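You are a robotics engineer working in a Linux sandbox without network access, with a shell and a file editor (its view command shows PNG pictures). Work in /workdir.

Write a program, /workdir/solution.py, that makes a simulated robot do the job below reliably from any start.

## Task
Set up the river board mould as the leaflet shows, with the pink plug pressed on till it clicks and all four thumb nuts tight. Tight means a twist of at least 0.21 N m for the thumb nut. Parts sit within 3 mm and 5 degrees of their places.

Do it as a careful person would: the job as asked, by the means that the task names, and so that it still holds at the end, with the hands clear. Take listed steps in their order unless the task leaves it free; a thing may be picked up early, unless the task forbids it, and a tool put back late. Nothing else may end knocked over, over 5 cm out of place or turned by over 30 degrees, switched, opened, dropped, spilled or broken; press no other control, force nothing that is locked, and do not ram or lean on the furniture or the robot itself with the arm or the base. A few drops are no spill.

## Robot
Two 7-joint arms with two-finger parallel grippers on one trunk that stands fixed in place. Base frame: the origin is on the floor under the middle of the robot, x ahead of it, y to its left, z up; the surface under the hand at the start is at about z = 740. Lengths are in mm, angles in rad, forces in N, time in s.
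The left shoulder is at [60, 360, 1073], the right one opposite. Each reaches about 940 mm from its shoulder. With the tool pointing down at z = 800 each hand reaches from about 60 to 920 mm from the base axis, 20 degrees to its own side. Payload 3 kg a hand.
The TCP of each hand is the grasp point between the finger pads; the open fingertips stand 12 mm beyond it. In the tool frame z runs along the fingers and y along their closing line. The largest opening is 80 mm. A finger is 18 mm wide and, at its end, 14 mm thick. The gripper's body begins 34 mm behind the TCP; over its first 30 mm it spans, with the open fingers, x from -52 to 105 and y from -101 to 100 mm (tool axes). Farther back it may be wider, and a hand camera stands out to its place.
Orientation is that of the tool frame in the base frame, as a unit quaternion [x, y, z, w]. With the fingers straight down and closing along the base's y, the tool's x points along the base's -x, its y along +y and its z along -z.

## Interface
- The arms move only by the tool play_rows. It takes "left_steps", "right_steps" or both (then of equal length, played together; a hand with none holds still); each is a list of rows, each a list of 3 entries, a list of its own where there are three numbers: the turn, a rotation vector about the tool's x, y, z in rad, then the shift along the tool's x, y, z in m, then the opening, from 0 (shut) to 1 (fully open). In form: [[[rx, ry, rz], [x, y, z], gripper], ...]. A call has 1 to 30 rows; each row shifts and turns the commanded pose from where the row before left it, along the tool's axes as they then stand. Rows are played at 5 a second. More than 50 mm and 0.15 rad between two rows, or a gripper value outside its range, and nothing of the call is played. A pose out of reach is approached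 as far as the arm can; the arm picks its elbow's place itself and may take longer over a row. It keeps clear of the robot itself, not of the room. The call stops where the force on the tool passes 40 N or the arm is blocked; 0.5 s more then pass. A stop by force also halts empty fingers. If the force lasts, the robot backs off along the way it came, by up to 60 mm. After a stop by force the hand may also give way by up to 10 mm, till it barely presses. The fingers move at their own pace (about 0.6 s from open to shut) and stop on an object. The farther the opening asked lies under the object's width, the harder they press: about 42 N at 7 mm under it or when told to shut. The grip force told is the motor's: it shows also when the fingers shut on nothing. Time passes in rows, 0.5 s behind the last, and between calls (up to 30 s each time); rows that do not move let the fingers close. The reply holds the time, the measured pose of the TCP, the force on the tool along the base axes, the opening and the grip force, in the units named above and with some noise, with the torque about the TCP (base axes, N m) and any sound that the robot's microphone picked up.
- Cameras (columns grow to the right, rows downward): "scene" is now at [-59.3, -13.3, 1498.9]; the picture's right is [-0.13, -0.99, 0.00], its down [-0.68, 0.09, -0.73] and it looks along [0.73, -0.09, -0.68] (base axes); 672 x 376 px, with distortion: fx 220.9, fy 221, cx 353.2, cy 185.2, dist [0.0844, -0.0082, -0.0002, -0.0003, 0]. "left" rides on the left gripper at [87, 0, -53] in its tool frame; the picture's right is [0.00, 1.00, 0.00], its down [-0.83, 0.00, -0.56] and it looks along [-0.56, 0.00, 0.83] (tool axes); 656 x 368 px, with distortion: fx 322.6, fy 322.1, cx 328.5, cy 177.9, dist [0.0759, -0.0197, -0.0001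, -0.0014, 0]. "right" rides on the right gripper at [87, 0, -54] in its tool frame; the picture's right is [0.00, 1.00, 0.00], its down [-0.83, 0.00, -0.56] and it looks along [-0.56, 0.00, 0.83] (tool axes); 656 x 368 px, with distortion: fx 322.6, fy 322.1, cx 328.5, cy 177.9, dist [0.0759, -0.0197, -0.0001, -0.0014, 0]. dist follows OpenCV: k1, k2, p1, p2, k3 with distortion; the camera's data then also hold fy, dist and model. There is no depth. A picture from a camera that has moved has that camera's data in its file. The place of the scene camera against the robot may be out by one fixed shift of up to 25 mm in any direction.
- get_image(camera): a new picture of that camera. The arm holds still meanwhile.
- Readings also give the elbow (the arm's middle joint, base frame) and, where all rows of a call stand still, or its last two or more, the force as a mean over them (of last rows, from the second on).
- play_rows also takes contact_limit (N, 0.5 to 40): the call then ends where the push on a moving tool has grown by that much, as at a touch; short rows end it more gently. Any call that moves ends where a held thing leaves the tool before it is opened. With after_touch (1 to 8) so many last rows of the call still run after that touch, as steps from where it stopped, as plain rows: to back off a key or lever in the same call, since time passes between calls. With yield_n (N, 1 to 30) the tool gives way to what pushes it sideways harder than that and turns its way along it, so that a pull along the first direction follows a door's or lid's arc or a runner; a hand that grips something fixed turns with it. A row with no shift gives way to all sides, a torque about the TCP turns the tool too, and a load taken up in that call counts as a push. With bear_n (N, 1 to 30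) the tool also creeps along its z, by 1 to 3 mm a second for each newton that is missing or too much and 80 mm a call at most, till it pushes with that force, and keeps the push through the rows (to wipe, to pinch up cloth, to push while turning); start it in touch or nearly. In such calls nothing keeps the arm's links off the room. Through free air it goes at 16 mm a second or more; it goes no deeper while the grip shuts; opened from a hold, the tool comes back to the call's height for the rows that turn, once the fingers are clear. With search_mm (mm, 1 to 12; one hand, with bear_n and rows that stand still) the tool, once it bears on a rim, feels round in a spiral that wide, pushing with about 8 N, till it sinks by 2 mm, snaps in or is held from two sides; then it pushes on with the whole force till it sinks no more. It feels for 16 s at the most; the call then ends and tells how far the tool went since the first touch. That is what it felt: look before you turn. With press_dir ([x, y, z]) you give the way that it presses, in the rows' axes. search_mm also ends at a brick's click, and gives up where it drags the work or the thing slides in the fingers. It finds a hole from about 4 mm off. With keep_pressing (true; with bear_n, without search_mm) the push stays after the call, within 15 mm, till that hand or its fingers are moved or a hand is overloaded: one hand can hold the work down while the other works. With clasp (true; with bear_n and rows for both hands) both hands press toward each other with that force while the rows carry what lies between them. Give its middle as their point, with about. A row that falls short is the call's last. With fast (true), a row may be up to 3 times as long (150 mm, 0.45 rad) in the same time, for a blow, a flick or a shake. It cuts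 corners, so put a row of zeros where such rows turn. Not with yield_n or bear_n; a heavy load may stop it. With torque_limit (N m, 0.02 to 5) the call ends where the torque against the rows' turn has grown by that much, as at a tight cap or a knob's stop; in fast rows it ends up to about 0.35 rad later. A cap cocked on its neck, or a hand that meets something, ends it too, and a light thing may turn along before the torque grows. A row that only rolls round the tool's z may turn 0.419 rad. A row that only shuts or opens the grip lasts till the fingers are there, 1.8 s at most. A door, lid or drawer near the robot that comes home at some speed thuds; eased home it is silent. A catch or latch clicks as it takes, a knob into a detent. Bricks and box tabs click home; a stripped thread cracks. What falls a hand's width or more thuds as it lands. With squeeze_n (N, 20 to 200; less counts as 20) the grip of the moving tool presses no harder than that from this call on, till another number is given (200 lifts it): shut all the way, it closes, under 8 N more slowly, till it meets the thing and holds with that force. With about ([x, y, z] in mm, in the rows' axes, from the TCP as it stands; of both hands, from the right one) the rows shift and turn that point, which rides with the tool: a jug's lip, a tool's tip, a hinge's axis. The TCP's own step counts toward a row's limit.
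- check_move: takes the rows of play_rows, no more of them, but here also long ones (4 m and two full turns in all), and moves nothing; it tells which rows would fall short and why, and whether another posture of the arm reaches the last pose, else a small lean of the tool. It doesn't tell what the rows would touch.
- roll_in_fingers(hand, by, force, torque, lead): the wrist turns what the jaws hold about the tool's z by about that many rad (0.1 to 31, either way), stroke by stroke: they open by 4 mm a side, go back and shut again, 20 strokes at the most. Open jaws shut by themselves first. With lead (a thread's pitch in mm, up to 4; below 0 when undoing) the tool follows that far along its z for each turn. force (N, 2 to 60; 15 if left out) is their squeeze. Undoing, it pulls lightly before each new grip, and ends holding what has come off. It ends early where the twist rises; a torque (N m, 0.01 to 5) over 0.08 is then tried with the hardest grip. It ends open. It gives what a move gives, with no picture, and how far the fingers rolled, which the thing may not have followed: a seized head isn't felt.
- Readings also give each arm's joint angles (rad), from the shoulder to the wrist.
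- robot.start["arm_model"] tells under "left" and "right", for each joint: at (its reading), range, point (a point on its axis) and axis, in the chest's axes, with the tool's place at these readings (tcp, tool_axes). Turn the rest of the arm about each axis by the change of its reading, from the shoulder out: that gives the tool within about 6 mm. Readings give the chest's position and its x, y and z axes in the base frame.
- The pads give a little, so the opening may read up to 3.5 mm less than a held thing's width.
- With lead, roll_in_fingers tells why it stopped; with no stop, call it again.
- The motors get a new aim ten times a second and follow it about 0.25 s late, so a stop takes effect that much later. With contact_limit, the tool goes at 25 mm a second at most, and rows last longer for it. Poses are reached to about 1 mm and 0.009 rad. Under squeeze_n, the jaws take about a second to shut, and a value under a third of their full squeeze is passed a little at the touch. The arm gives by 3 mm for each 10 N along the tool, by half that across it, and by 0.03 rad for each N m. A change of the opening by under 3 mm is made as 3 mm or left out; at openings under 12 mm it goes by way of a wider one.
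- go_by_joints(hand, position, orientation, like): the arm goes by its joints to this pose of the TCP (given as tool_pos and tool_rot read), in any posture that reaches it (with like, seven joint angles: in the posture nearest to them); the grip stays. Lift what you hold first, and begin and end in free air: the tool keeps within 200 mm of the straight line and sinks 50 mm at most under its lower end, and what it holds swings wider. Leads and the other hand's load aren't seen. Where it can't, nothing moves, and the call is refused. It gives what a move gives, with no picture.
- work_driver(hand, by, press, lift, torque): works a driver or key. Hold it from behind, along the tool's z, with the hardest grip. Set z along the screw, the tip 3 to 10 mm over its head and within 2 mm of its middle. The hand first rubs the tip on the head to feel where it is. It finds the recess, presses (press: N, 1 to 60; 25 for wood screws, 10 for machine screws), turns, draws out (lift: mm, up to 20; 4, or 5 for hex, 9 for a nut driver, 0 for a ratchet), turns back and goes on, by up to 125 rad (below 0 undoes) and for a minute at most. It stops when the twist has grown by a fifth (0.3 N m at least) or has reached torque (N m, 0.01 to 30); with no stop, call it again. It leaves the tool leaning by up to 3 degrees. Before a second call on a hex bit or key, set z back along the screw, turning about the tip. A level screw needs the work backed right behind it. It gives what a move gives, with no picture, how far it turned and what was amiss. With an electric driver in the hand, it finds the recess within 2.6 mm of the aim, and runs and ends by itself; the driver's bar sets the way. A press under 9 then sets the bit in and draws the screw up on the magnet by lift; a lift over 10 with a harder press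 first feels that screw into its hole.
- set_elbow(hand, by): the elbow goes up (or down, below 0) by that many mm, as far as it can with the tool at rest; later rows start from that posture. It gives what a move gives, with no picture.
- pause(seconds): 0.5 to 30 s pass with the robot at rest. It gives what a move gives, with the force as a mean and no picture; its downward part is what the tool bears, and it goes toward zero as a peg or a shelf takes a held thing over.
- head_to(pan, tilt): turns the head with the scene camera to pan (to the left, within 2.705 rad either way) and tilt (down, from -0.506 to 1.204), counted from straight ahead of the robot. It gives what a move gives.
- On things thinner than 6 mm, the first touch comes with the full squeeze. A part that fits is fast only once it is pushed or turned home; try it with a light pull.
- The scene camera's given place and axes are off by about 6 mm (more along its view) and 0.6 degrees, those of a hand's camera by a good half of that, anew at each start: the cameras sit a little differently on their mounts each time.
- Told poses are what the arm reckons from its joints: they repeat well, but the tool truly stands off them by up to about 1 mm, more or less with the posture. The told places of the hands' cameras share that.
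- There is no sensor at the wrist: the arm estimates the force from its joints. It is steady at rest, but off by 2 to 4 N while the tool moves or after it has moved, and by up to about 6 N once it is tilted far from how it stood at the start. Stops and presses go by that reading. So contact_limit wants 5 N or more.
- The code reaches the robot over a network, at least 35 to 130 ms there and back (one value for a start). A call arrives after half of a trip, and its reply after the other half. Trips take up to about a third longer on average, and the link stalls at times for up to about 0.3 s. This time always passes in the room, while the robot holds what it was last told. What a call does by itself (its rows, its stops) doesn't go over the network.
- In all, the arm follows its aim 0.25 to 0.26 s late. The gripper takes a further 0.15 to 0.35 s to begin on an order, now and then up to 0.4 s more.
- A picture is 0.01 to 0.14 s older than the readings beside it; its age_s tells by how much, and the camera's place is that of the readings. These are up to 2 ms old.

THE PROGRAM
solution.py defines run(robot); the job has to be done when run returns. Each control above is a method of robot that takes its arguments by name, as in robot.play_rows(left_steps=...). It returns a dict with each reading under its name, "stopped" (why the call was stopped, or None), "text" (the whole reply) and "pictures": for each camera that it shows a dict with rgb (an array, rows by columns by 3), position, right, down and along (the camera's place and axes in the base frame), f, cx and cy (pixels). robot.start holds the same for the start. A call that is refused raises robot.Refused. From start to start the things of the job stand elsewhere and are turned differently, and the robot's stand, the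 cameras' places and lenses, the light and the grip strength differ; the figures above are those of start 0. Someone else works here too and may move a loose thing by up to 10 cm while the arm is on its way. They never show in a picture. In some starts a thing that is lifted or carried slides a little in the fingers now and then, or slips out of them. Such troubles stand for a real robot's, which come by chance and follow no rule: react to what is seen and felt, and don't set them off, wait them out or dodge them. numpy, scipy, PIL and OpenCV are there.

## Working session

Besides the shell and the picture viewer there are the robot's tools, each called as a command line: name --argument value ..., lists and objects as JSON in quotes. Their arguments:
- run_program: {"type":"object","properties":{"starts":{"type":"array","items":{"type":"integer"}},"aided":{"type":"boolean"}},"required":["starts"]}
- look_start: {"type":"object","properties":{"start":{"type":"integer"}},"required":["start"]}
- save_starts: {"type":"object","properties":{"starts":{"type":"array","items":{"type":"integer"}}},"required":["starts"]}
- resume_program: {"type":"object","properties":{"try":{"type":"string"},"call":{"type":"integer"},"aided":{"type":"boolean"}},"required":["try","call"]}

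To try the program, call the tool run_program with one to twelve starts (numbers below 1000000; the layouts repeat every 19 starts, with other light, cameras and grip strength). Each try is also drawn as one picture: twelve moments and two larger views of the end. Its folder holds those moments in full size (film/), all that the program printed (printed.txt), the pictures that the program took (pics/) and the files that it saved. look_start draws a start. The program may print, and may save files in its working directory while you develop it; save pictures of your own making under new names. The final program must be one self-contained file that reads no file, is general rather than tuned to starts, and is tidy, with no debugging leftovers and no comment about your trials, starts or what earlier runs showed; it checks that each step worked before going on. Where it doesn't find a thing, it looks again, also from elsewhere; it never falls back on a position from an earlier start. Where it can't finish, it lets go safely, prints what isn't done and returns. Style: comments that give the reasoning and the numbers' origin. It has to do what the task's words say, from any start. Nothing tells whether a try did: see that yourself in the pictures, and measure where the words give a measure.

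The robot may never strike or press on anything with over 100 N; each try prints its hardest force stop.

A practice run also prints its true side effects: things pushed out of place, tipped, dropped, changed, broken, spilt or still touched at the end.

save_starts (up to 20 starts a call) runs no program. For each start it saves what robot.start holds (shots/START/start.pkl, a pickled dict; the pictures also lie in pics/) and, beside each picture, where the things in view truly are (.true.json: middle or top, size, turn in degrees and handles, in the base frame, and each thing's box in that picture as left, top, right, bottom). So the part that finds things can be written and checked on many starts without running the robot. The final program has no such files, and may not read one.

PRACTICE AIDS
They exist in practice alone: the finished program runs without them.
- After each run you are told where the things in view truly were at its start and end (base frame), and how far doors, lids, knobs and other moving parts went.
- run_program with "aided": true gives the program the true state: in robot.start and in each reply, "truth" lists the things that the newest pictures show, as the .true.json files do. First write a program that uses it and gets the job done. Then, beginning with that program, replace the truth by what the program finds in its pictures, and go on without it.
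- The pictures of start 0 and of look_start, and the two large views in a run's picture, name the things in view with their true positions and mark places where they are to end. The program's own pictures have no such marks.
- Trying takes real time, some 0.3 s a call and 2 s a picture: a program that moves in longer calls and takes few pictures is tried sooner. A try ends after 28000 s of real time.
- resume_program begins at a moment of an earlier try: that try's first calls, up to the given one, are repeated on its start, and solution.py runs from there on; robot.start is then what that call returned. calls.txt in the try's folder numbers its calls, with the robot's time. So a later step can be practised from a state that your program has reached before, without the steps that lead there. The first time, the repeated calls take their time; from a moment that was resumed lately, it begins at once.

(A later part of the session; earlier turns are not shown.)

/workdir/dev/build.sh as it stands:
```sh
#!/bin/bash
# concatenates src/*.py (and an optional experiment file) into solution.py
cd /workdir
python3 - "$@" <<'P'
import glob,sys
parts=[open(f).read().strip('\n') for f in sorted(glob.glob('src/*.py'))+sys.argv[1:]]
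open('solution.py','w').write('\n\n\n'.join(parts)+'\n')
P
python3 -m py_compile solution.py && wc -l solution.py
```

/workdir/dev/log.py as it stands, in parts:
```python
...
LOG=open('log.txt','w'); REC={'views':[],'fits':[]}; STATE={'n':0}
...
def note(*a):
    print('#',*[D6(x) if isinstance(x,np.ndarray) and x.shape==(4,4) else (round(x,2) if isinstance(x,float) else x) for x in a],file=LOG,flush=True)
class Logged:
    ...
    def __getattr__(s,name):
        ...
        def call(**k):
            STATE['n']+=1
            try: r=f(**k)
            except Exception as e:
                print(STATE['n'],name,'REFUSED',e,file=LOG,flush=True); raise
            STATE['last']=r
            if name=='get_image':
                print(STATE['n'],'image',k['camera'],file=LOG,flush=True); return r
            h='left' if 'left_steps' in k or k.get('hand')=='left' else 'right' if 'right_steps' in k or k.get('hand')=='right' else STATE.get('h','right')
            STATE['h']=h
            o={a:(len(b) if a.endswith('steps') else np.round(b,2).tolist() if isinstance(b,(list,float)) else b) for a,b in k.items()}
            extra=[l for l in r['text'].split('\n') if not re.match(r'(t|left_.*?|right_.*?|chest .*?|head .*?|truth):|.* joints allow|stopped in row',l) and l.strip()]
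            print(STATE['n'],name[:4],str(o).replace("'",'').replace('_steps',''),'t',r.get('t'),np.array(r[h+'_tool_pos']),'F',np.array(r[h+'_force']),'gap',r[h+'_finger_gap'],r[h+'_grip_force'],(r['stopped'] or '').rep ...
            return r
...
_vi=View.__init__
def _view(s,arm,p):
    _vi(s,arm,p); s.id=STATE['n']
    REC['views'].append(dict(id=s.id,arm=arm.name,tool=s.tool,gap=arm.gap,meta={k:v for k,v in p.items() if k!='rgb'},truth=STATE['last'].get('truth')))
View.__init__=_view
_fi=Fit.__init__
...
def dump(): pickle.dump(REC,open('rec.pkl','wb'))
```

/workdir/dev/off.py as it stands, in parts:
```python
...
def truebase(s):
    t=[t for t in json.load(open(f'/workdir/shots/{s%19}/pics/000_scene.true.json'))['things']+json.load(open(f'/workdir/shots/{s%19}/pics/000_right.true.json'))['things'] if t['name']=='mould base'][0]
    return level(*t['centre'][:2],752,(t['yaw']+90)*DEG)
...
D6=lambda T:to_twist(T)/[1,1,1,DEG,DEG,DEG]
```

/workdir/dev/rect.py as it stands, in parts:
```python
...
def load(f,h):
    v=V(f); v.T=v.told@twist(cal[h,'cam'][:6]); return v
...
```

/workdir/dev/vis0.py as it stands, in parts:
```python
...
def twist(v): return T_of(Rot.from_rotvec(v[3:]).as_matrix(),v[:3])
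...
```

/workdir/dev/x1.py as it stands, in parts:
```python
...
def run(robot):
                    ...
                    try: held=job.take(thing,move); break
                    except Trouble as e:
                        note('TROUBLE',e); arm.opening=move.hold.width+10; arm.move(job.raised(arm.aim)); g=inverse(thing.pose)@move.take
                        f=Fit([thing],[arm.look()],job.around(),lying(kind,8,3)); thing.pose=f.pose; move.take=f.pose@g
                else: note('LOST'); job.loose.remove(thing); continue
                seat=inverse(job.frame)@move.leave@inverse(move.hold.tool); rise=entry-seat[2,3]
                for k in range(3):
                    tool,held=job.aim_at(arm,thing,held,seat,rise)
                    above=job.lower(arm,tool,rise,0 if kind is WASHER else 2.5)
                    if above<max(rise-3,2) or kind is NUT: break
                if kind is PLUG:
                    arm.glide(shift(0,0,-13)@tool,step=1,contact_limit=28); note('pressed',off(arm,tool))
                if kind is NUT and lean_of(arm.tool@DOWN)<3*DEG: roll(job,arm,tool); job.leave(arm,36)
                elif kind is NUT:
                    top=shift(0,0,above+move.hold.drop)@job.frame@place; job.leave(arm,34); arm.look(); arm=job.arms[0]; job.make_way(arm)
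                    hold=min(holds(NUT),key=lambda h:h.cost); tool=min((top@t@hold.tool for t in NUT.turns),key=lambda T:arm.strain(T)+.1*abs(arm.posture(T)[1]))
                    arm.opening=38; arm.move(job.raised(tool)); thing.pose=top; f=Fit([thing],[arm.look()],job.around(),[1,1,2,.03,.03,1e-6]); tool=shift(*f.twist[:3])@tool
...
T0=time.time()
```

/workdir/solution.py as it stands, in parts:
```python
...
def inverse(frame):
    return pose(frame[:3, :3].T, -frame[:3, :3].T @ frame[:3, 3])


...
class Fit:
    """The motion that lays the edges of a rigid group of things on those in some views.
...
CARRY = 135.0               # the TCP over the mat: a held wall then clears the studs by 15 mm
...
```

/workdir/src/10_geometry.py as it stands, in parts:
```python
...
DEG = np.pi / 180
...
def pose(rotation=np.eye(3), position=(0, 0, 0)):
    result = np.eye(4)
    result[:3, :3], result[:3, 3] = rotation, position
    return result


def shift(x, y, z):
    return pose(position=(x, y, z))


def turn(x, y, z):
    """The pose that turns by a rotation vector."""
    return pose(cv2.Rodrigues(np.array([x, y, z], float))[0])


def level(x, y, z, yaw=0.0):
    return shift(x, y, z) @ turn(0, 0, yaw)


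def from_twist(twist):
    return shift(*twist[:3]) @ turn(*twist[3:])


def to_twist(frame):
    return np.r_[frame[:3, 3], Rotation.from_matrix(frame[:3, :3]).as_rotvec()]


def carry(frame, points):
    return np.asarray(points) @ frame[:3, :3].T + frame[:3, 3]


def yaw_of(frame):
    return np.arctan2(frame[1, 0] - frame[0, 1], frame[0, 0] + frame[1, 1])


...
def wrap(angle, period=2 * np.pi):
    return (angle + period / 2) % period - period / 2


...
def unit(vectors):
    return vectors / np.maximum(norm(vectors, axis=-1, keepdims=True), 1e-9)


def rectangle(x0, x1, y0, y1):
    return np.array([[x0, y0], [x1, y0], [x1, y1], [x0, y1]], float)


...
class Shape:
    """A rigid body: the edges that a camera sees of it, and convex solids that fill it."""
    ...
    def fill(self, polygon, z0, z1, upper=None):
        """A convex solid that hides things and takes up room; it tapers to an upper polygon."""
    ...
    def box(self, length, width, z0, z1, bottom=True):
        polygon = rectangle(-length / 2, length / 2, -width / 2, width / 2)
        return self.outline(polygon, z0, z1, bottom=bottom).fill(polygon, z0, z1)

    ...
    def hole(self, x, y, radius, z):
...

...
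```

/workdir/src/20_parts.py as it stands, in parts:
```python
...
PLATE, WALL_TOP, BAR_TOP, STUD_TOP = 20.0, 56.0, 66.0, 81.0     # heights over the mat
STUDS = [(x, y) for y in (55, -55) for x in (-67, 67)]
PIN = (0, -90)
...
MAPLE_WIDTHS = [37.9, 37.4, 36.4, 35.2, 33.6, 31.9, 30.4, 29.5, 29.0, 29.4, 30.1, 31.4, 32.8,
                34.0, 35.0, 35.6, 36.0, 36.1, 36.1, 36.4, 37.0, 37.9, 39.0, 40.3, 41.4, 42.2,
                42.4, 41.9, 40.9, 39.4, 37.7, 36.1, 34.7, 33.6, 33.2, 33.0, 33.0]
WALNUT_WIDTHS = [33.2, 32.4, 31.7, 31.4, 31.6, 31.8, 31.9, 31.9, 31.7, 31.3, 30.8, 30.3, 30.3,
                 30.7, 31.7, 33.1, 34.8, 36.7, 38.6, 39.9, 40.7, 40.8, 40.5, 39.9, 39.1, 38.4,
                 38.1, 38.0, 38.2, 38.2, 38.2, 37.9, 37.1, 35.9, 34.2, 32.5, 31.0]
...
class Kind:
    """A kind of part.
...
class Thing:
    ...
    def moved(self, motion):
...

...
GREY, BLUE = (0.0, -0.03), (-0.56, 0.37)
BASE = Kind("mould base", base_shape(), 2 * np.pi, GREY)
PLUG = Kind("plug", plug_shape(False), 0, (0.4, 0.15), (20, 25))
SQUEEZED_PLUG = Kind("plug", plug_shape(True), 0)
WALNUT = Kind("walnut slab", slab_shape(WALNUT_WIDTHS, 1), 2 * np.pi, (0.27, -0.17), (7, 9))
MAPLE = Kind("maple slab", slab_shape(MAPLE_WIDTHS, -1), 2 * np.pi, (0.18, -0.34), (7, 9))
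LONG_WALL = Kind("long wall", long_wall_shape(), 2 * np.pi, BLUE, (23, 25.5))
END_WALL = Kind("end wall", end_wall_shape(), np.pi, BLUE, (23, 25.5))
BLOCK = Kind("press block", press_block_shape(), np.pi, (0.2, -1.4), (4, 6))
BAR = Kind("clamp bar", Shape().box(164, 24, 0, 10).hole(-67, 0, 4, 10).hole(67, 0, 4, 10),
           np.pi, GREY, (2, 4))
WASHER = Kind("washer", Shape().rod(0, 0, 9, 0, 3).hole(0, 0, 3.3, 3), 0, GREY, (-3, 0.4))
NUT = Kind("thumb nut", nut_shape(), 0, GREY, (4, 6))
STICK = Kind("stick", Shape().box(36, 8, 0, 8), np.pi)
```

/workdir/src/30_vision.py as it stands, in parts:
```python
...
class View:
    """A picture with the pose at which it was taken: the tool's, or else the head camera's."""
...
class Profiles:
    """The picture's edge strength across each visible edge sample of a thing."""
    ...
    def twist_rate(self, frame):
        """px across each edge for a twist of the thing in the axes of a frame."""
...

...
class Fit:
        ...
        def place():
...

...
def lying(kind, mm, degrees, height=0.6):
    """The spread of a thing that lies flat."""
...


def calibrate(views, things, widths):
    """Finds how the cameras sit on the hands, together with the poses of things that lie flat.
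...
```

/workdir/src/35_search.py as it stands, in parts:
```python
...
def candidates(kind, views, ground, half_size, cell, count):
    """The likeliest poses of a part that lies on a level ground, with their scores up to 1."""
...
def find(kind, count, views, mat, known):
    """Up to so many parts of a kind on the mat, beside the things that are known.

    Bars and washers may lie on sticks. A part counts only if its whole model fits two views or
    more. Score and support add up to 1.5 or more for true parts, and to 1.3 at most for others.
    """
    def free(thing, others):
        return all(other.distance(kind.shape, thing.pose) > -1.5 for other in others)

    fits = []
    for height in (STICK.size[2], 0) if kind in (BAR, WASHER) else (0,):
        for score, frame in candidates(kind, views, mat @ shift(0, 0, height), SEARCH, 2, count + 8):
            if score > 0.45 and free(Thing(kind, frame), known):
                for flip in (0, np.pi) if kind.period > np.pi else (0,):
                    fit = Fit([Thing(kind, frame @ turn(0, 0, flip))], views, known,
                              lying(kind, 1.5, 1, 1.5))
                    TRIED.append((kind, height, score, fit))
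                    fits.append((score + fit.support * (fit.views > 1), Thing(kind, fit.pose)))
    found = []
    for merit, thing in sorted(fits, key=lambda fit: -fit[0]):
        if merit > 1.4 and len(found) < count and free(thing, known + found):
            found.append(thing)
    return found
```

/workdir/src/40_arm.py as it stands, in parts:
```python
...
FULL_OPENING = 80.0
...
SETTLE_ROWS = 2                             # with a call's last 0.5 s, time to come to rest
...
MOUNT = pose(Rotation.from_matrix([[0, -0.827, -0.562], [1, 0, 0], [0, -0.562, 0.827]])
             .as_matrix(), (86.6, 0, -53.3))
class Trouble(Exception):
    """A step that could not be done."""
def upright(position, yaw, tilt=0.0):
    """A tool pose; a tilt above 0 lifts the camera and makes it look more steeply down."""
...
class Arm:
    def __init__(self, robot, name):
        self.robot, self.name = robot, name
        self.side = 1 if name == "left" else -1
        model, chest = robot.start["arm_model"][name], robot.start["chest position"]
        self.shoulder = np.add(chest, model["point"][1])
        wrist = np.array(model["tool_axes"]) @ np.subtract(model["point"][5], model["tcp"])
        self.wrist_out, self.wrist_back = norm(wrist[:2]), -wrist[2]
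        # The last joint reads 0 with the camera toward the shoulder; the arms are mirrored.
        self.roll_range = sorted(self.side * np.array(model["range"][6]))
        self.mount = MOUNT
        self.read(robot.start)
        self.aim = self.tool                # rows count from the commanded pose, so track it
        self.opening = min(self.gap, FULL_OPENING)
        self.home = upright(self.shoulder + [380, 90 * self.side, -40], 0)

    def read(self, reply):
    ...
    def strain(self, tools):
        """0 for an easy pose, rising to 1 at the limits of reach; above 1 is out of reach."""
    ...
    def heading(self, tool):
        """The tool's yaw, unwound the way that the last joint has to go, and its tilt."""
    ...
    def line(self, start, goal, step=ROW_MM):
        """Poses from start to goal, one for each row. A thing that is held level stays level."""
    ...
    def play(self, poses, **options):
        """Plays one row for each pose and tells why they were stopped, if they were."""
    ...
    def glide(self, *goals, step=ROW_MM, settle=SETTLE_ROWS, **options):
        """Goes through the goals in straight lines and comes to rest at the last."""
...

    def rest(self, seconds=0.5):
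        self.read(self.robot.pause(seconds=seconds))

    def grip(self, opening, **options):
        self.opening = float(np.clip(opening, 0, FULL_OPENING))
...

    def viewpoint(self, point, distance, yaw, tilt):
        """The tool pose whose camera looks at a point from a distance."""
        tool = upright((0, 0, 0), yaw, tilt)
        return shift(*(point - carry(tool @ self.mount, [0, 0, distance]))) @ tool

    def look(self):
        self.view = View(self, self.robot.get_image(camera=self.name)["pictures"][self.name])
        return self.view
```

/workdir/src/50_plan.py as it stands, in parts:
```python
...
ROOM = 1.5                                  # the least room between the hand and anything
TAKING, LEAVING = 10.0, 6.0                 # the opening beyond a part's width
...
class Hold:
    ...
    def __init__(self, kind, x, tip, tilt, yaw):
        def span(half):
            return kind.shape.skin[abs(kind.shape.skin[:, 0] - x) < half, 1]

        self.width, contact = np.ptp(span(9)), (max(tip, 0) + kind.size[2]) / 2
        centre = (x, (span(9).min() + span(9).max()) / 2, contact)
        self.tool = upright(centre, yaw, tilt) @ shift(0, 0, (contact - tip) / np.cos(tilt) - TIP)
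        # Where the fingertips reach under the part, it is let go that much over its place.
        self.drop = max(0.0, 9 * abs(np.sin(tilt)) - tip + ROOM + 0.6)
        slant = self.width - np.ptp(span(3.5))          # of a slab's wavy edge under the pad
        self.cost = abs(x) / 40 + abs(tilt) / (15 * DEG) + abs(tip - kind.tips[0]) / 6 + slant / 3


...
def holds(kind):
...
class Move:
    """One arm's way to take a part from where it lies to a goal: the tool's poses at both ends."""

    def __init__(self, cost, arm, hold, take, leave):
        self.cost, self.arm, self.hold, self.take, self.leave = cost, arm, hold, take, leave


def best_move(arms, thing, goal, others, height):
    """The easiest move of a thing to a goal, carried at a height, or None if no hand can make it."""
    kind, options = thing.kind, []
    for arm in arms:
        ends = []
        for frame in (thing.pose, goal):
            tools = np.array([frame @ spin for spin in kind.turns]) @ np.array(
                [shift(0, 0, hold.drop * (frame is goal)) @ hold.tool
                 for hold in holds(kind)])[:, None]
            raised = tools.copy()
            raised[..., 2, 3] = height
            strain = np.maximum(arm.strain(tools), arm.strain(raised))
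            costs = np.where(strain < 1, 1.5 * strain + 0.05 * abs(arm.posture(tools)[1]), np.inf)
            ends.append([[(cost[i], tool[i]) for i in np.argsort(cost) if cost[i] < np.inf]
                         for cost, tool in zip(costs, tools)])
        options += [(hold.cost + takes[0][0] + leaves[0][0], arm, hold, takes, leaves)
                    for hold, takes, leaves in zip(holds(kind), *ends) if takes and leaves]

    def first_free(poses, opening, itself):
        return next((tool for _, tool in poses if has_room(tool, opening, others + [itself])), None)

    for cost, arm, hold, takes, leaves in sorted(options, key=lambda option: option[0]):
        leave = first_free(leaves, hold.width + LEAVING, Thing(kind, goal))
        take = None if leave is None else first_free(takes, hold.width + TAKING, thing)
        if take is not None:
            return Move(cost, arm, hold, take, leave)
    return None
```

View /workdir/dev/v.png

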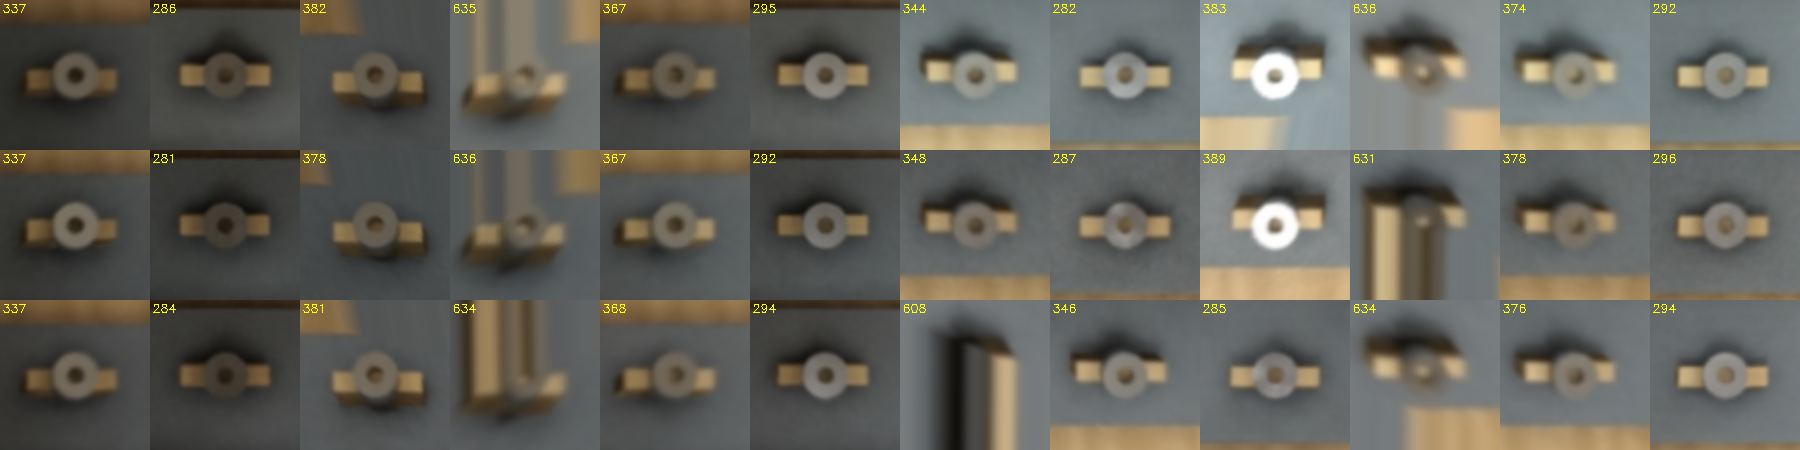

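```bash
cd /workdir && python3 - <<'P'
s=open('src/35_search.py').read()
s=s.replace("                    TRIED.append((kind, height, score, fit))\n","").replace("count + 8","count + 14").replace("merit > 1.4 ","merit > 1.5 ")
s=s.replace("Score and support add up to 1.5 or more for true parts, and to 1.3 at most for others.","Score and support add up to 1.6 or more for true parts, and to 1.4 at most for others.")
s=s.replace("""    fits = []
    for height in""","""    fits = []
    for height in""")
open('src/35_search.py','w').write(s)
s=open('src/20_parts.py').read()
s=s.replace("hole(0, 0, 3.3, 3), 0, GREY, (-3, 0.4))","hole(0, 0, 3.3, 3), 0, (0.08, -0.13), (-3, 0.4))")
s=s.replace('STICK = Kind("stick", Shape().box(36, 8, 0, 8), np.pi)','STICK = Kind("stick", Shape().box(36, 8, 0, 8), np.pi, (0.25, -0.4))')
open('src/20_parts.py','w').write(s)

s=open('src/40_arm.py').read()
i=s.index('    def viewpoint('); j=s.index('    def look(')
s=s[:i]+'''    def look_at(self, point, distance, yaw, tilt):
        """Looks at a point from a distance, or as near to that as the arm reaches with ease."""
        inward = unit((self.shoulder - point) * [1, 1, 0])
        for short, lean in itertools.product(range(0, 400, 30), (0, -10, 10, -20, 20)):
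            tool = upright((0, 0, 0), yaw, tilt + lean * DEG)
            tool[:3, 3] = point + short * inward - carry(tool @ self.mount, [0, 0, distance])
            if self.strain(tool) < 0.9:
                self.move(tool)
                break
        return self.look()

'''+s[j:]
s=s.replace('''    def rest(self, seconds=0.5):
        self.read(self.robot.pause(seconds=seconds))

''','')
s=s.replace('''        self.aim = self.tool                # rows count''','''        self.load = None                    # the thing that it holds, and its pose in the tool frame
        self.aim = self.tool                # rows count''')
open('src/40_arm.py','w').write(s)

s=open('src/50_plan.py').read()
s=s.replace("        self.tool = upright(centre, yaw, tilt) @","        self.tip, self.tilt = tip, tilt\n        self.tool = upright(centre, yaw, tilt) @")
s=s.replace('''def best_move(arms, thing, goal, others, height):
    """The easiest move of a thing to a goal, carried at a height, or None if no hand can make it."""
    kind, options = thing.kind, []
''','''def best_move(arms, thing, goal, others, mat, upright_only=False):
    """The easiest move of a thing to a goal, or None if no hand can make it."""
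    kind, options = thing.kind, []
    lowest = mat + 0.3 - thing.pose[2, 3] if thing.pose[2, 3] > mat + 4 else 0
    usable = [hold for hold in holds(kind) if hold.tip >= lowest and not (upright_only and hold.tilt)]
''').replace("for hold in holds(kind)])[:, None]","for hold in usable])[:, None]").replace("zip(holds(kind), *ends)","zip(usable, *ends)").replace("raised[..., 2, 3] = height","raised[..., 2, 3] = mat + CARRY")
s=s.replace("TILTS = ","CARRY = 135.0                               # the TCP over the mat: a held wall clears the studs by 15\nTILTS = ")
s=s.replace("""    def __init__(self, cost, arm, hold, take, leave):
        self.cost, self.arm, self.hold, self.take, self.leave = cost, arm, hold, take, leave
""","""    def __init__(self, cost, arm, hold, thing, take, leave):
        self.cost, self.arm, self.hold, self.thing = cost, arm, hold, thing
        self.grasp = inverse(thing.pose) @ take
        self.origin, self.goal = thing.pose, leave @ inverse(self.grasp)
""").replace("return Move(cost, arm, hold, take, leave)","return Move(cost, arm, hold, thing, take, leave)")
s=s.replace('''"""One arm's way to take a part from where it lies to a goal: the tool's poses at both ends."""','''"""One arm's way to take a thing from its origin to a goal; the grasp is the tool's pose on it."""''')
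open('src/50_plan.py','w').write(s)
P
cat > src/60_bench.py <<'P'
# ---------------------------------------------------------------- the bench

QUARTER = np.pi / 2
SLAB_EDGE = 55.2            # the leaflet draws it at 56; this leaves the walls room to go down
GROOVE = 116.0
# The leaflet's steps: the part, its places in the mould's frame, and the height at which it
# first meets the pin, stud, groove or walls that guide it.
STEPS = [
    (PLUG, [level(*PIN, PLATE)], PLATE + 10),
    (WALNUT, [level(max(WALNUT_WIDTHS) / 2 - SLAB_EDGE, 0, PLATE, -QUARTER)], PLATE),
    (MAPLE, [level(SLAB_EDGE - max(MAPLE_WIDTHS) / 2, 0, PLATE, -QUARTER)], PLATE),
    (LONG_WALL, [level(-67, 0, PLATE, -QUARTER), level(67, 0, PLATE, QUARTER)], STUD_TOP),
    (END_WALL, [level(0, y, PLATE) for y in (GROOVE, -GROOVE)], WALL_TOP),
    (BLOCK, [level(0, y, PLATE + 20) for y in (55, -55)], WALL_TOP),
    (BAR, [level(0, y, WALL_TOP) for y in (55, -55)], STUD_TOP),
    (WASHER, [level(x, y, BAR_TOP) for x, y in STUDS], STUD_TOP),
    (NUT, [level(x, y, BAR_TOP + 3) for x, y in STUDS], STUD_TOP),
]
NEEDED = {kind: len(places) for kind, places, _ in STEPS}
LARGE, SMALL = (LONG_WALL, MAPLE, WALNUT, BAR, END_WALL, BLOCK), (PLUG, NUT, WASHER)
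TABLE = 740.0               # about; the robot's description says so
# Each hand's looks over its side of the bench: how far out from the base's middle, from what
# distance, and the tool's inward yaw and tilt in degrees. They are turned widely against each
# other so that they show every part from several sides and bring out the camera's mount.
LOOKS = [(300, 300, 0, 10), (330, 300, 90, 10), (170, 300, 170, 25), (70, 260, 100, -5),
         (60, 260, -50, 10)]
# Where a look is taken again, it is moved ahead and outward by this much.
ELSEWHERE = [(40, 0), (0, 70), (90, 40), (-60, -30), (60, 140)]


class Bench:
    """What is known of the things on the bench, and the looks that find it out."""

    def __init__(self, robot):
        self.robot = robot
        self.arms = [Arm(robot, name) for name in ("right", "left")]
        self.mould = []     # the base, then the parts that are in their places
        self.loose = []     # the parts that still lie about
        self.fixed = []     # what else the hands have to keep off
        self.rounds = itertools.cycle(ELSEWHERE)

    @property
    def frame(self):
        return self.mould[0].pose

    @property
    def mat(self):
        return self.frame[2, 3]

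    def around(self, thing=None):
        return [other for other in self.mould + self.loose + self.fixed if other is not thing]

    def missing(self, kind):
        return NEEDED[kind] - sum(thing.kind is kind for thing in self.mould + self.loose)

    def make_way(self, arm=None):
        for other in self.arms:
            if other is not arm and not np.allclose(other.aim, other.home, atol=2):
                other.move(other.home)

    def look_over(self, looks):
        ahead, aside = next(self.rounds)
        views = []
        for arm in self.arms:
            self.make_way(arm)
            arm.opening = FULL_OPENING
            for out, distance, yaw, tilt in looks:
                point = carry(self.frame, [ahead, arm.side * (out + aside), 20])
                views.append(arm.look_at(point, distance, -arm.side * yaw * DEG, tilt * DEG))
        return views

    def find_base(self):
        """The head camera shows the base to within 50 mm; a hand's then tells its height by its size."""
        pictures = self.robot.start["pictures"]
        for pan in (0.0, -0.6, 0.6, None):
            for _, rough in candidates(BASE, [View(None, pictures["scene"])],
                                       shift(600, 0, TABLE), (300, 600), 4, 1):
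                arm = self.arms[int(rough[1, 3] > 0)]
                self.make_way(arm)
                view = arm.look_at(rough[:3, 3] + [0, 0, 30], 400, 0, 10 * DEG)
                score, frame = max(
                    (found for z in range(-24, 41, 8) for found in
                     candidates(BASE, [view], shift(*rough[:2, 3], TABLE + z), (90, 90), 3, 1)),
                    key=lambda found: found[0])
                if score > 0.6:             # 0.72 for the base, under 0.5 for anything else
                    self.mould = [Thing(BASE, frame)]
                    return view
            if pan is not None:
                self.make_way()
                self.robot.head_to(pan=pan, tilt=0.75)
                pictures = self.robot.get_image(camera="scene")["pictures"]
        raise Trouble("the mould base is not to be seen")

    def survey(self):
        """The first look at everything, which also tells how the hand cameras sit."""
        views = [self.find_base()]
        base = self.mould[0]
        base.pose = base.pose @ turn(0, 0, wrap(yaw_of(base.pose), np.pi) - yaw_of(base.pose))
        views += self.look_over(LOOKS)
        calibrate(views, self.mould, (5, 4, 2, 1.5))
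        self.find_mould_anew(views)
        for kinds in (LARGE, SMALL):
            self.find_loose(kinds, views)
            calibrate(views, self.mould + self.loose, (2, 1.5, 1.2, 1))
        self.note_surroundings(views)

    def survey_again(self):
        """Keeps what still lies where it was, and looks for the rest."""
        views = self.look_over(LOOKS[:3])
        self.find_mould_anew(views)
        for thing in list(self.loose):
            fit = Fit([thing], views, self.around(), lying(thing.kind, 1.5, 1))
            thing.pose = fit.pose
            if fit.support < 0.8:
                self.loose.remove(thing)
        self.find_loose(LARGE + SMALL, views)
        self.note_surroundings(views)

    def find_mould_anew(self, views):
        """Only the pin tells the base's ends apart, so both ways round are tried."""
        def fit_at(frame):
            group = [thing.moved(frame @ inverse(self.frame)) for thing in self.mould]
            return Fit(group, views, self.loose, lying(BASE, 2, 1))

        for search in (False, True):
            frames = ([frame for _, frame in candidates(BASE, views, self.frame, (130, 130), 2, 3)]
                      if search else [self.frame])
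            fit = max((fit_at(frame @ turn(0, 0, flip)) for frame in frames for flip in (0, np.pi)),
                      key=lambda fit: fit.support)
            if fit.support > 0.75:
                self.move_mould(level(*fit.pose[:2, 3], self.mat, yaw_of(fit.pose)) @ inverse(self.frame))
                return
        raise Trouble("the mould is not to be seen")

    def move_mould(self, motion):
        for thing in self.mould:
            thing.pose = motion @ thing.pose

    def find_loose(self, kinds, views):
        for kind in kinds:
            if self.missing(kind):
                self.loose += find(kind, self.missing(kind), views, self.frame, self.mould + self.loose)

    def note_surroundings(self, views):
        """The sticks under the washers, and a fence that leans away beyond the kit's far edge.

        The leaflet stands out there, and the pictures do not tell how far it is.
        """
        self.fixed = [thing for thing in self.fixed if thing.kind is STICK]
        for thing in self.loose:
            ground = shift(*thing.pose[:2, 3], self.mat)
            if (thing.kind is WASHER and thing.pose[2, 3] > self.mat + 4
                    and all(norm(stick.pose[:3, 3] - ground[:3, 3]) > 15 for stick in self.fixed)):
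                self.fixed += [Thing(STICK, frame) for _, frame in
                               candidates(STICK, views, ground, (6, 6), 1, 1)]
        points = np.vstack([carry(inverse(self.frame) @ thing.pose, thing.shape.skin)
                            for thing in self.mould + self.loose])
        self.far_edge = max(getattr(self, "far_edge", 0), points[:, 0].max())
        self.fixed.append(Thing(FENCE, self.frame @ shift(self.far_edge + 25, 0, 0) @ turn(0, 15 * DEG, 0)))
P
cat >> src/20_parts.py <<'P'
FENCE = Kind("fence", Shape().fill(rectangle(0, 20, -500, 500), 0, 200), 0)
P
cat > src/70_job.py <<'P'
# ---------------------------------------------------------------- the job

class Job(Bench):
    def raised(self, tool):
        return shift(0, 0, max(self.mat + CARRY - tool[2, 3], 0)) @ tool

    def rise(self, arm, slowly):
        """Goes straight up to the carrying height, the first so many mm gently."""
        clear = shift(0, 0, slowly) @ arm.aim
        top = self.raised(clear)
        stopped = arm.play(arm.line(arm.aim, clear, 8) + arm.line(clear, top, 20) + [top] * SETTLE_ROWS)
        if stopped:
            raise Trouble(f"the {arm.name} hand could not rise: {stopped}")

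    # -- taking

    def take(self, move):
        """Grips a loose thing, after a look from high up and one from close by, and lifts it."""
        arm, thing, name = move.arm, move.thing, move.thing.kind.name
        self.make_way(arm)
        arm.opening = move.hold.width + TAKING
        for near in (False, True):
            tool = thing.pose @ move.grasp
            arm.move(shift(0, 0, 28) @ tool if near else self.raised(tool))
            fit = Fit([thing], [arm.look()], self.around(), lying(thing.kind, 1.5 if near else 4, 1))
            if fit.support < 0.65:
                raise Trouble(f"the {name} is not where it was")
            thing.pose = move.origin = fit.pose
        tool = thing.pose @ move.grasp
        if arm.glide(tool, step=4, contact_limit=10):
            if arm.tool[2, 3] > tool[2, 3] + 1.5:
                raise Trouble(f"the fingers met something beside the {name}")
            arm.aim = shift(0, 0, 0.5) @ arm.tool
        arm.grip(0)
        if not -4.5 < arm.gap - move.hold.width < 2:
            raise Trouble(f"the fingers missed the {name}")
        # The pads centre and square it; only its place between them is as it was seen.
        miss = to_twist(inverse(arm.tool) @ tool)
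        move.held = from_twist(miss * [1, 0, 1, 0, 1, 0]) @ inverse(move.grasp)
        arm.load = move
        self.rise(arm, 40)
        self.see_in_hand(move, arm.look(), 0.6)

    def see_in_hand(self, move, view, across=0.2):
        """Corrects where the thing sits in the fingers. It may have slid between the pads."""
        arm, kind = move.arm, move.thing.kind
        model = Thing(SQUEEZED_PLUG if kind is PLUG else kind, arm.tool @ move.held)
        yaw = across * DEG if kind.period else 1e-6
        still, slid = (Fit([model], [view], [], [x, across, z, 0.3 * DEG, pitch * DEG, yaw], arm.tool)
                       for x, z, pitch in ((0.2, 0.2, 0.15), (3, 2.5, 3)))
        fit = slid if slid.support > max(still.support + 0.3, 0.7) else still
        move.thing.pose, move.held = fit.pose, inverse(arm.tool) @ fit.pose

    # -- placing

    def find_mould(self, views, near):
        """Moves the mould to where some views show it, judged near one pose on it."""
        near = shift(*near[:3, 3])
        fit = Fit(self.mould, views, self.around(), [1.5, 1.5, 0.5, 0.03 * DEG, 0.03 * DEG, 0.4 * DEG], near)
        if fit.support < 0.5:
            raise Trouble("the mould is not where it was")
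        self.move_mould(near @ level(*fit.twist[:2], 0, fit.twist[5]) @ inverse(near))
        return fit

    def sight(self, move, tool):
        """A pose near the tool's from which the held thing hides least of the base."""
        def doubt(offset):
            trial = copy.copy(move.arm.view)
            trial.tool = self.raised(tool @ shift(*offset, 0))
            hiding = self.around(move.thing) + [Thing(move.thing.kind, trial.tool @ move.held)]
            if move.arm.strain(trial.tool) >= 1:
                return np.inf
            rate = Profiles(trial, self.mould[0], hiding, 1).twist_rate(tool @ move.held)
            weights = np.array([1, 1, 0, 0, 0, norm(move.thing.kind.size[:2]) ** 2 / 4])
            prior = np.diag(np.array([2, 2, 0.5, 1e-3, 1e-3, 0.01]) ** -2)
            return weights @ np.diag(inverse(rate.T @ rate + prior))

        offsets = itertools.product((0, 35), (-50, 0, 50))
        return self.raised(tool @ shift(*min(offsets, key=doubt), 0))

    def in_grooves(self, goal, fit):
        """An end wall's goal, moved to where the long walls' grooves are; these walls have play."""
        ends = [min(carry(where, [[x, 7, 0] for x in (GROOVE, -GROOVE)]),
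                    key=lambda end: norm(end - goal[:3, 3]))
                for thing, where in zip(self.mould, fit.poses) if thing.kind is LONG_WALL]
        x, y, _ = ends[1] - ends[0]
        return (shift(*np.mean(ends, axis=0)[:2] - goal[:2, 3], 0) @ goal
                @ turn(0, 0, wrap(np.arctan2(y, x) - yaw_of(goal), np.pi)))

    def aim_at(self, move, seat, rise):
        """Brings the held thing just over its seat; returns the tool pose that puts it there.

        The last look shows both in one picture, so that the arm's own errors drop out.
        """
        arm, views = move.arm, []
        for near in (False, True):
            tool = self.frame @ seat @ inverse(move.held)
            if near:
                arm.move(self.raised(tool), shift(0, 0, rise + 9) @ tool)
            else:
                arm.move(self.raised(arm.aim), self.sight(move, tool))
            views.append(arm.look())
            self.see_in_hand(move, views[-1])
            fit = self.find_mould(views, self.frame @ seat)
        goal = self.frame @ seat
        return (self.in_grooves(goal, fit) if move.thing.kind is END_WALL else goal) @ inverse(move.held)

    def lower(self, arm, tool, rise, beyond):
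        """Lowers the hand to a pose and a little beyond, or till it touches; tells how far it stays above."""
        arm.move(shift(0, 0, rise + 3.5) @ tool, exact=True)
        entered, end = shift(0, 0, max(rise - 4, -beyond)) @ tool, shift(0, 0, -beyond) @ tool
        stopped = arm.play(arm.line(arm.aim, entered, 1.5) + arm.line(entered, end, 3) + [end], contact_limit=8)
        for _ in range(2):                  # it has entered but binds: give way sideways and go on
            above = arm.tool[2, 3] - tool[2, 3]
            if stopped and 1.5 < above < rise - 3:
                arm.aim = arm.tool
                stopped = arm.glide(shift(0, 0, -above - beyond) @ arm.aim, step=2.5, contact_limit=10)
        return arm.tool[2, 3] - tool[2, 3]

    def leave(self, move):
        move.arm.load = None
        move.arm.grip(move.hold.width + LEAVING)
        self.rise(move.arm, 16)

    def set_down(self, move, goal):
        """Sets the held thing down on the bench."""
        tool = goal @ inverse(move.held)
        move.arm.move(self.raised(move.arm.aim), self.raised(tool), shift(0, 0, 12) @ tool)
        move.arm.glide(shift(0, 0, -1.5) @ tool, step=2, contact_limit=8)
        move.thing.pose = goal
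        self.leave(move)

    def press_plug(self, arm, tool):
        """The arm gives by 3 mm for each 10 N, so 30 N want 9 mm beyond the seat, and some to spare."""
        arm.glide(shift(0, 0, -13) @ tool, step=1, contact_limit=28)

    def tighten(self, arm):
        for _ in range(6):
            reply = arm.read(self.robot.roll_in_fingers(hand=arm.name, by=31, lead=1.0, torque=0.3))
            arm.aim = arm.tool
            if reply["stopped"] or "twist" in reply["text"]:
                break

    def check(self, move, place):
        """Measures where the thing has come to lie, and counts it to the mould if that is its place."""
        thing, view = move.thing, move.arm.look()
        thing.pose = self.frame @ place
        self.find_mould([view], thing.pose)
        thing.pose = self.frame @ place
        spread = [1.5, 1.5, 0.3, 0.1 * DEG, 0.1 * DEG, DEG if thing.kind.period else 1e-6]
        fit = Fit([thing], [view], self.around(), spread)
        thing.pose = fit.pose
        self.loose.remove(thing)
        self.mould.append(thing)

    def fit_part(self, move, place, entry):
        arm, kind = move.arm, move.thing.kind
        seat = inverse(self.frame) @ move.goal
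        rise = entry - seat[2, 3]
        self.take(move)
        for _ in range(3):
            tool = self.aim_at(move, seat, rise)
            above = self.lower(arm, tool, rise, 0 if move.hold.drop else 2.5)
            if above < max(rise - 3, 2) or kind is NUT:
                break
        else:
            raise Trouble(f"the {kind.name} would not go in")
        if kind is PLUG:
            self.press_plug(arm, tool)
        if kind is NUT:
            self.tighten(arm)
        self.leave(move)
        self.check(move, place)

    # -- choosing

    def plan(self, thing, goal, last=True):
        """A nut is turned about the tool's axis, so the hand that puts it on has to be upright."""
        return best_move(self.arms, thing, goal, self.around(thing), self.mat, last and thing.kind is NUT)

    def choose(self, kind, places):
        """The easiest move of the best pairing of parts with places; None where it needs two moves."""
        parts = [thing for thing in self.loose if thing.kind is kind]
        if not parts:
            raise Trouble(f"no {kind.name} is to be seen")
        moves = [[self.plan(thing, self.frame @ place) for place in places] for thing in parts]
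        costs = np.array([[move.cost if move else 10 for move in row] for row in moves])
        i, j = min(zip(*linear_sum_assignment(costs)), key=lambda pair: costs[pair])
        return parts[i], j, moves[i][j]

    def bring_nearer(self, thing, goal):
        """Moves a thing to a free spot beside the mould, from which a hand can take it to its goal."""
        options = []
        for x, y, yaw in itertools.product(range(-50, 131, 30), range(-260, 261, 40), (0, np.pi)):
            spot = Thing(thing.kind, self.frame @ level(x, y, 0, yaw))
            if (yaw < thing.kind.period or not yaw) and all(
                    other.distance(spot.shape, spot.pose) > 10 for other in self.around(thing)):
                onward = best_move(self.arms, spot, goal, self.around(thing), self.mat, thing.kind is NUT)
                there = onward and self.plan(thing, spot.pose, last=False)
                if there:
                    options.append((there.cost + onward.cost, there))
        if not options:
            raise Trouble(f"no hand can bring the {thing.kind.name} to its place")
        move = min(options, key=lambda option: option[0])[1]
        self.take(move)
        self.set_down(move, shift(0, 0, 0) @ move.goal)
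        thing.pose = shift(0, 0, -move.hold.drop) @ thing.pose

    # -- the whole

    def let_go(self):
        """Puts back what a hand holds, and brings the hands up."""
        for arm in self.arms:
            move, arm.load, arm.aim = arm.load, None, arm.tool
            if move and arm.opening == 0 and arm.gap > move.hold.width - 4.5:
                self.rise(arm, 16)
                self.set_down(move, move.origin)
            elif arm.tool[2, 3] < self.mat + CARRY - 5:
                self.rise(arm, 16)

    def work(self):
        self.survey()
        for kind, places, entry in STEPS:
            places, troubles = list(places), 0
            while places:
                try:
                    thing, number, move = self.choose(kind, places)
                    if move is None:
                        self.bring_nearer(thing, self.frame @ places[number])
                    else:
                        self.fit_part(move, places[number], entry)
                        del places[number]
                except Trouble as trouble:
                    troubles += 1
                    if troubles > 5:
                        raise
                    print(f"Trying again: {trouble}.")
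                    self.let_go()
                    self.survey_again()


def run(robot):
    job = Job(robot)
    try:
        job.work()
        print("The mould is set up.")
    except Trouble as trouble:
        print(f"The mould is not finished: {trouble}.")
        job.let_go()
    job.make_way()
P
cat > dev/x3.py <<'P'
def wrapm(cls,name,before=None,after=None,quiet=False):
    f=getattr(cls,name)
    def g(s,*a,**k):
        if before: before(s,*a,**k)
        q=STATE.get('quiet'); STATE['quiet']=q or quiet; t=time.time()
        try: r=f(s,*a,**k)
        except Trouble as e:
            if not getattr(e,'told',0): note('TROUBLE',name,e); e.told=1
            raise
        finally: STATE['quiet']=q
        STATE['dt']=time.time()-t
        if after: after(s,r,*a,**k)
        return r
    setattr(cls,name,g)
def off(arm,tool): return pose(tool[:3,:3]) @ inverse(tool) @ arm.tool @ inverse(pose(tool[:3,:3]))
def stock(s,r):
    note('stock %.0fs'%STATE['dt'],s.frame,{k.name:s.missing(k) for k in NEEDED if s.missing(k)},*[inverse(MOUNT)@a.mount for a in s.arms])
    note('  ',*[t.kind.name[:4]+str(np.rint(D6(inverse(s.frame)@t.pose)[[0,1,2,5]]).astype(int).tolist()).replace(' ','') for t in s.loose+s.fixed])
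wrapm(Bench,'survey',after=stock,quiet=True); wrapm(Bench,'survey_again',after=stock,quiet=True)
wrapm(Job,'fit_part',before=lambda s,m,p,e:note('====',m.thing.kind.name,(inverse(s.frame)@m.thing.pose)[:2,3].round(),'->',p[:2,3],m.arm.name,m.hold.tool[:3,3],m.arm.heading(m.goal@m.grasp)/DEG,time.time()-T0))
wrapm(Job,'bring_nearer',before=lambda s,t,g:note('==== STAGE',t.kind.name),after=lambda s,r,t,g:note('staged',inverse(s.frame)@t.pose,STATE['dt']))
wrapm(Job,'lower',after=lambda s,r,a,tool,rise,b:note('lowered','rise',rise,off(a,tool)))
wrapm(Job,'press_plug',after=lambda s,r,a,tool:note('pressed',off(a,tool)))
wrapm(Job,'see_in_hand',after=lambda s,r,m,v,*a:note('held',m.held@m.grasp))
wrapm(Job,'check',after=lambda s,r,m,p:note('checked',inverse(s.frame@p)@m.thing.pose))
for n in('choose','let_go','take','set_down','tighten'): wrapm(Job,n)
_run=run; T0=time.time()
def run(robot):
    try: _run(Logged(robot))
    except Exception:
        import traceback; traceback.print_exc(file=LOG); raise
    finally: note('END',time.time()-T0); dump()
P
python3 - <<'P'
s=open('/workdir/dev/log.py').read()
s=s.replace("    _vi(s,arm,p); s.id=STATE['n']\n","    _vi(s,arm,p); s.id=STATE['n']\n    if not arm: return\n")
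s=s.replace("' | '.join(extra)[:400]","' | '.join(extra)[:600]")
open('/workdir/dev/log.py','w').write(s)
P
dev/build.sh dev/log.py dev/x3.py
cat > dev/t9.py <<'P'
exec(open('/workdir/dev/off.py').read())
for s in range(19):
    class R: start=pickle.load(open(f'/workdir/shots/{s%19}/start.pkl','rb'))
    b=Bench(R); b.mould=[Thing(BASE,truebase(s))]; L=[]
    Arm.move=lambda a,T:L.append((a.name[0],(inverse(b.frame)@T)[:3,3].round(),(a.heading(T)/DEG).round()[[0,2]])) if T is not a.home else 0; Arm.look=lambda a:0
    b.look_over(LOOKS)
    if s in(1,15): print(s,*L,sep='\n')
P
python3 dev/t9.py | sed 's/array//g'
```

```text
1382 solution.py  File "<stdin>", line 54
    s=s.replace('''"""One arm's way to take a part from where it lies to a goal: the tool's poses at both ends."""','''"""One arm's way to take a thing from its origin to a goal; the grasp is the tool's pose on it."""''')
                                                                                                                                                                                                                         ^
SyntaxError: unterminated triple-quoted string literal (detected at line 55)
Traceback (most recent call last):
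  File "/workdir/dev/t9.py", line 6, in <module>
    b.look_over(LOOKS)
    ~~~~~~~~~~~^^^^^^^
  File "/workdir/src/60_bench.py", line 69, in look_over
    views.append(arm.look_at(point, distance, -arm.side * yaw * DEG, tilt * DEG))
                 ^^^^^^^^^^^
AttributeError: 'Arm' object has no attribute 'look_at'
```

```bash
cd /workdir && cat > /tmp/e.py <<'P'
s=open('src/35_search.py').read()
s=s.replace("                    TRIED.append((kind, height, score, fit))\n","").replace("count + 8","count + 14").replace("merit > 1.4 ","merit > 1.5 ")
s=s.replace("Score and support add up to 1.5 or more for true parts, and to 1.3 at most for others.","Score and support add up to 1.6 or more for true parts, and to 1.4 at most for others.")
open('src/35_search.py','w').write(s)
s=open('src/20_parts.py').read()
s=s.replace("hole(0, 0, 3.3, 3), 0, GREY, (-3, 0.4))","hole(0, 0, 3.3, 3), 0, (0.08, -0.13), (-3, 0.4))")
s=s.replace('STICK = Kind("stick", Shape().box(36, 8, 0, 8), np.pi)','STICK = Kind("stick", Shape().box(36, 8, 0, 8), np.pi, (0.25, -0.4))')
open('src/20_parts.py','w').write(s)

s=open('src/40_arm.py').read()
i=s.index('    def viewpoint('); j=s.index('    def look(')
s=s[:i]+'''    def look_at(self, point, distance, yaw, tilt):
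        """Looks at a point from a distance, or as near to that as the arm reaches with ease."""
        inward = unit((self.shoulder - point) * [1, 1, 0])
        for short, lean in itertools.product(range(0, 400, 30), (0, -10, 10, -20, 20)):
            tool = upright((0, 0, 0), yaw, tilt + lean * DEG)
            tool[:3, 3] = point + short * inward - carry(tool @ self.mount, [0, 0, distance])
            if self.strain(tool) < 0.9:
                self.move(tool)
                break
        return self.look()

'''+s[j:]
s=s.replace('''    def rest(self, seconds=0.5):
        self.read(self.robot.pause(seconds=seconds))

''','')
s=s.replace('''        self.aim = self.tool                # rows count''','''        self.load = None                    # the move whose thing it holds
        self.aim = self.tool                # rows count''')
open('src/40_arm.py','w').write(s)

s=open('src/50_plan.py').read()
s=s.replace("        self.tool = upright(centre, yaw, tilt) @","        self.tilt, self.lowest = tilt, tip - 9 * abs(np.sin(tilt))\n        self.tool = upright(centre, yaw, tilt) @")
s=s.replace("max(0.0, 9 * abs(np.sin(tilt)) - tip + ROOM + 0.6)","max(0.0, ROOM + 0.6 - self.lowest)")
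s=s.replace('''def best_move(arms, thing, goal, others, height):
    """The easiest move of a thing to a goal, carried at a height, or None if no hand can make it."""
    kind, options = thing.kind, []
''','''def best_move(arms, thing, goal, others, mat, upright_only=False):
    """The easiest move of a thing to a goal, or None if no hand can make it."""
    kind, options = thing.kind, []
    usable = [hold for hold in holds(kind) if not (upright_only and hold.tilt)
              and (hold.lowest > 0 or thing.pose[2, 3] > mat + 4)]
''').replace("for hold in holds(kind)])[:, None]","for hold in usable])[:, None]").replace("zip(holds(kind), *ends)","zip(usable, *ends)").replace("raised[..., 2, 3] = height","raised[..., 2, 3] = mat + CARRY")
s=s.replace("TILTS = ","CARRY = 135.0                               # the TCP over the mat: a held wall clears the studs by 15\nTILTS = ")
s=s.replace("""    def __init__(self, cost, arm, hold, take, leave):
        self.cost, self.arm, self.hold, self.take, self.leave = cost, arm, hold, take, leave
""","""    def __init__(self, cost, arm, hold, thing, take, leave):
        self.cost, self.arm, self.hold, self.thing = cost, arm, hold, thing
        self.grasp = inverse(thing.pose) @ take
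        self.origin, self.goal = thing.pose, leave @ inverse(self.grasp)
""").replace("return Move(cost, arm, hold, take, leave)","return Move(cost, arm, hold, thing, take, leave)")
s=s.replace("One arm's way to take a part from where it lies to a goal: the tool's poses at both ends.","One arm's way to take a thing from its origin to a goal; the grasp is the tool's pose on it.")
open('src/50_plan.py','w').write(s)
s=open('src/70_job.py').read()
s=s.replace("0 if move.hold.drop else 2.5","0 if kind is WASHER else 2.5")
open('src/70_job.py','w').write(s)
P
python3 /tmp/e.py; dev/build.sh dev/log.py dev/x3.py; python3 dev/t9.py | sed 's/array//g'
```

```text
1391 solution.py
1
('r', ([  -7., -303.,  226.]), ([ 0., 10.]))
('r', ([  43., -377.,  226.]), ([90., 10.]))
('r', ([  32., -169.,  231.]), ([170.,  25.]))
('r', ([  58., -141.,  176.]), ([100.,  -5.]))
('r', ([ 19., -38., 190.]), ([-50.,  10.]))
('l', ([ -7., 297., 226.]), ([-0., 10.]))
('l', ([ 37., 377., 226.]), ([-90.,  10.]))
('l', ([ 32., 168., 231.]), ([-170.,   25.]))
('l', ([ 50., 169., 161.]), ([-100.,  -15.]))
('l', ([-30.,  66., 190.]), ([50., 10.]))
15
('r', ([  -7., -300.,  226.]), ([-0., 10.]))
('r', ([  40., -377.,  226.]), ([90., 10.]))
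('r', ([  32., -169.,  231.]), ([170.,  25.]))
('r', ([  53., -142.,  176.]), ([100.,  -5.]))
('r', ([ 20., -37., 190.]), ([-50.,  10.]))
('l', ([ -7., 300., 226.]), ([ 0., 10.]))
('l', ([ 40., 377., 226.]), ([-90.,  10.]))
('l', ([ 32., 169., 231.]), ([-170.,   25.]))
('l', ([ 61., 190., 141.]), ([-100.,  -25.]))
('l', ([-31.,  68., 190.]), ([50., 10.]))
```

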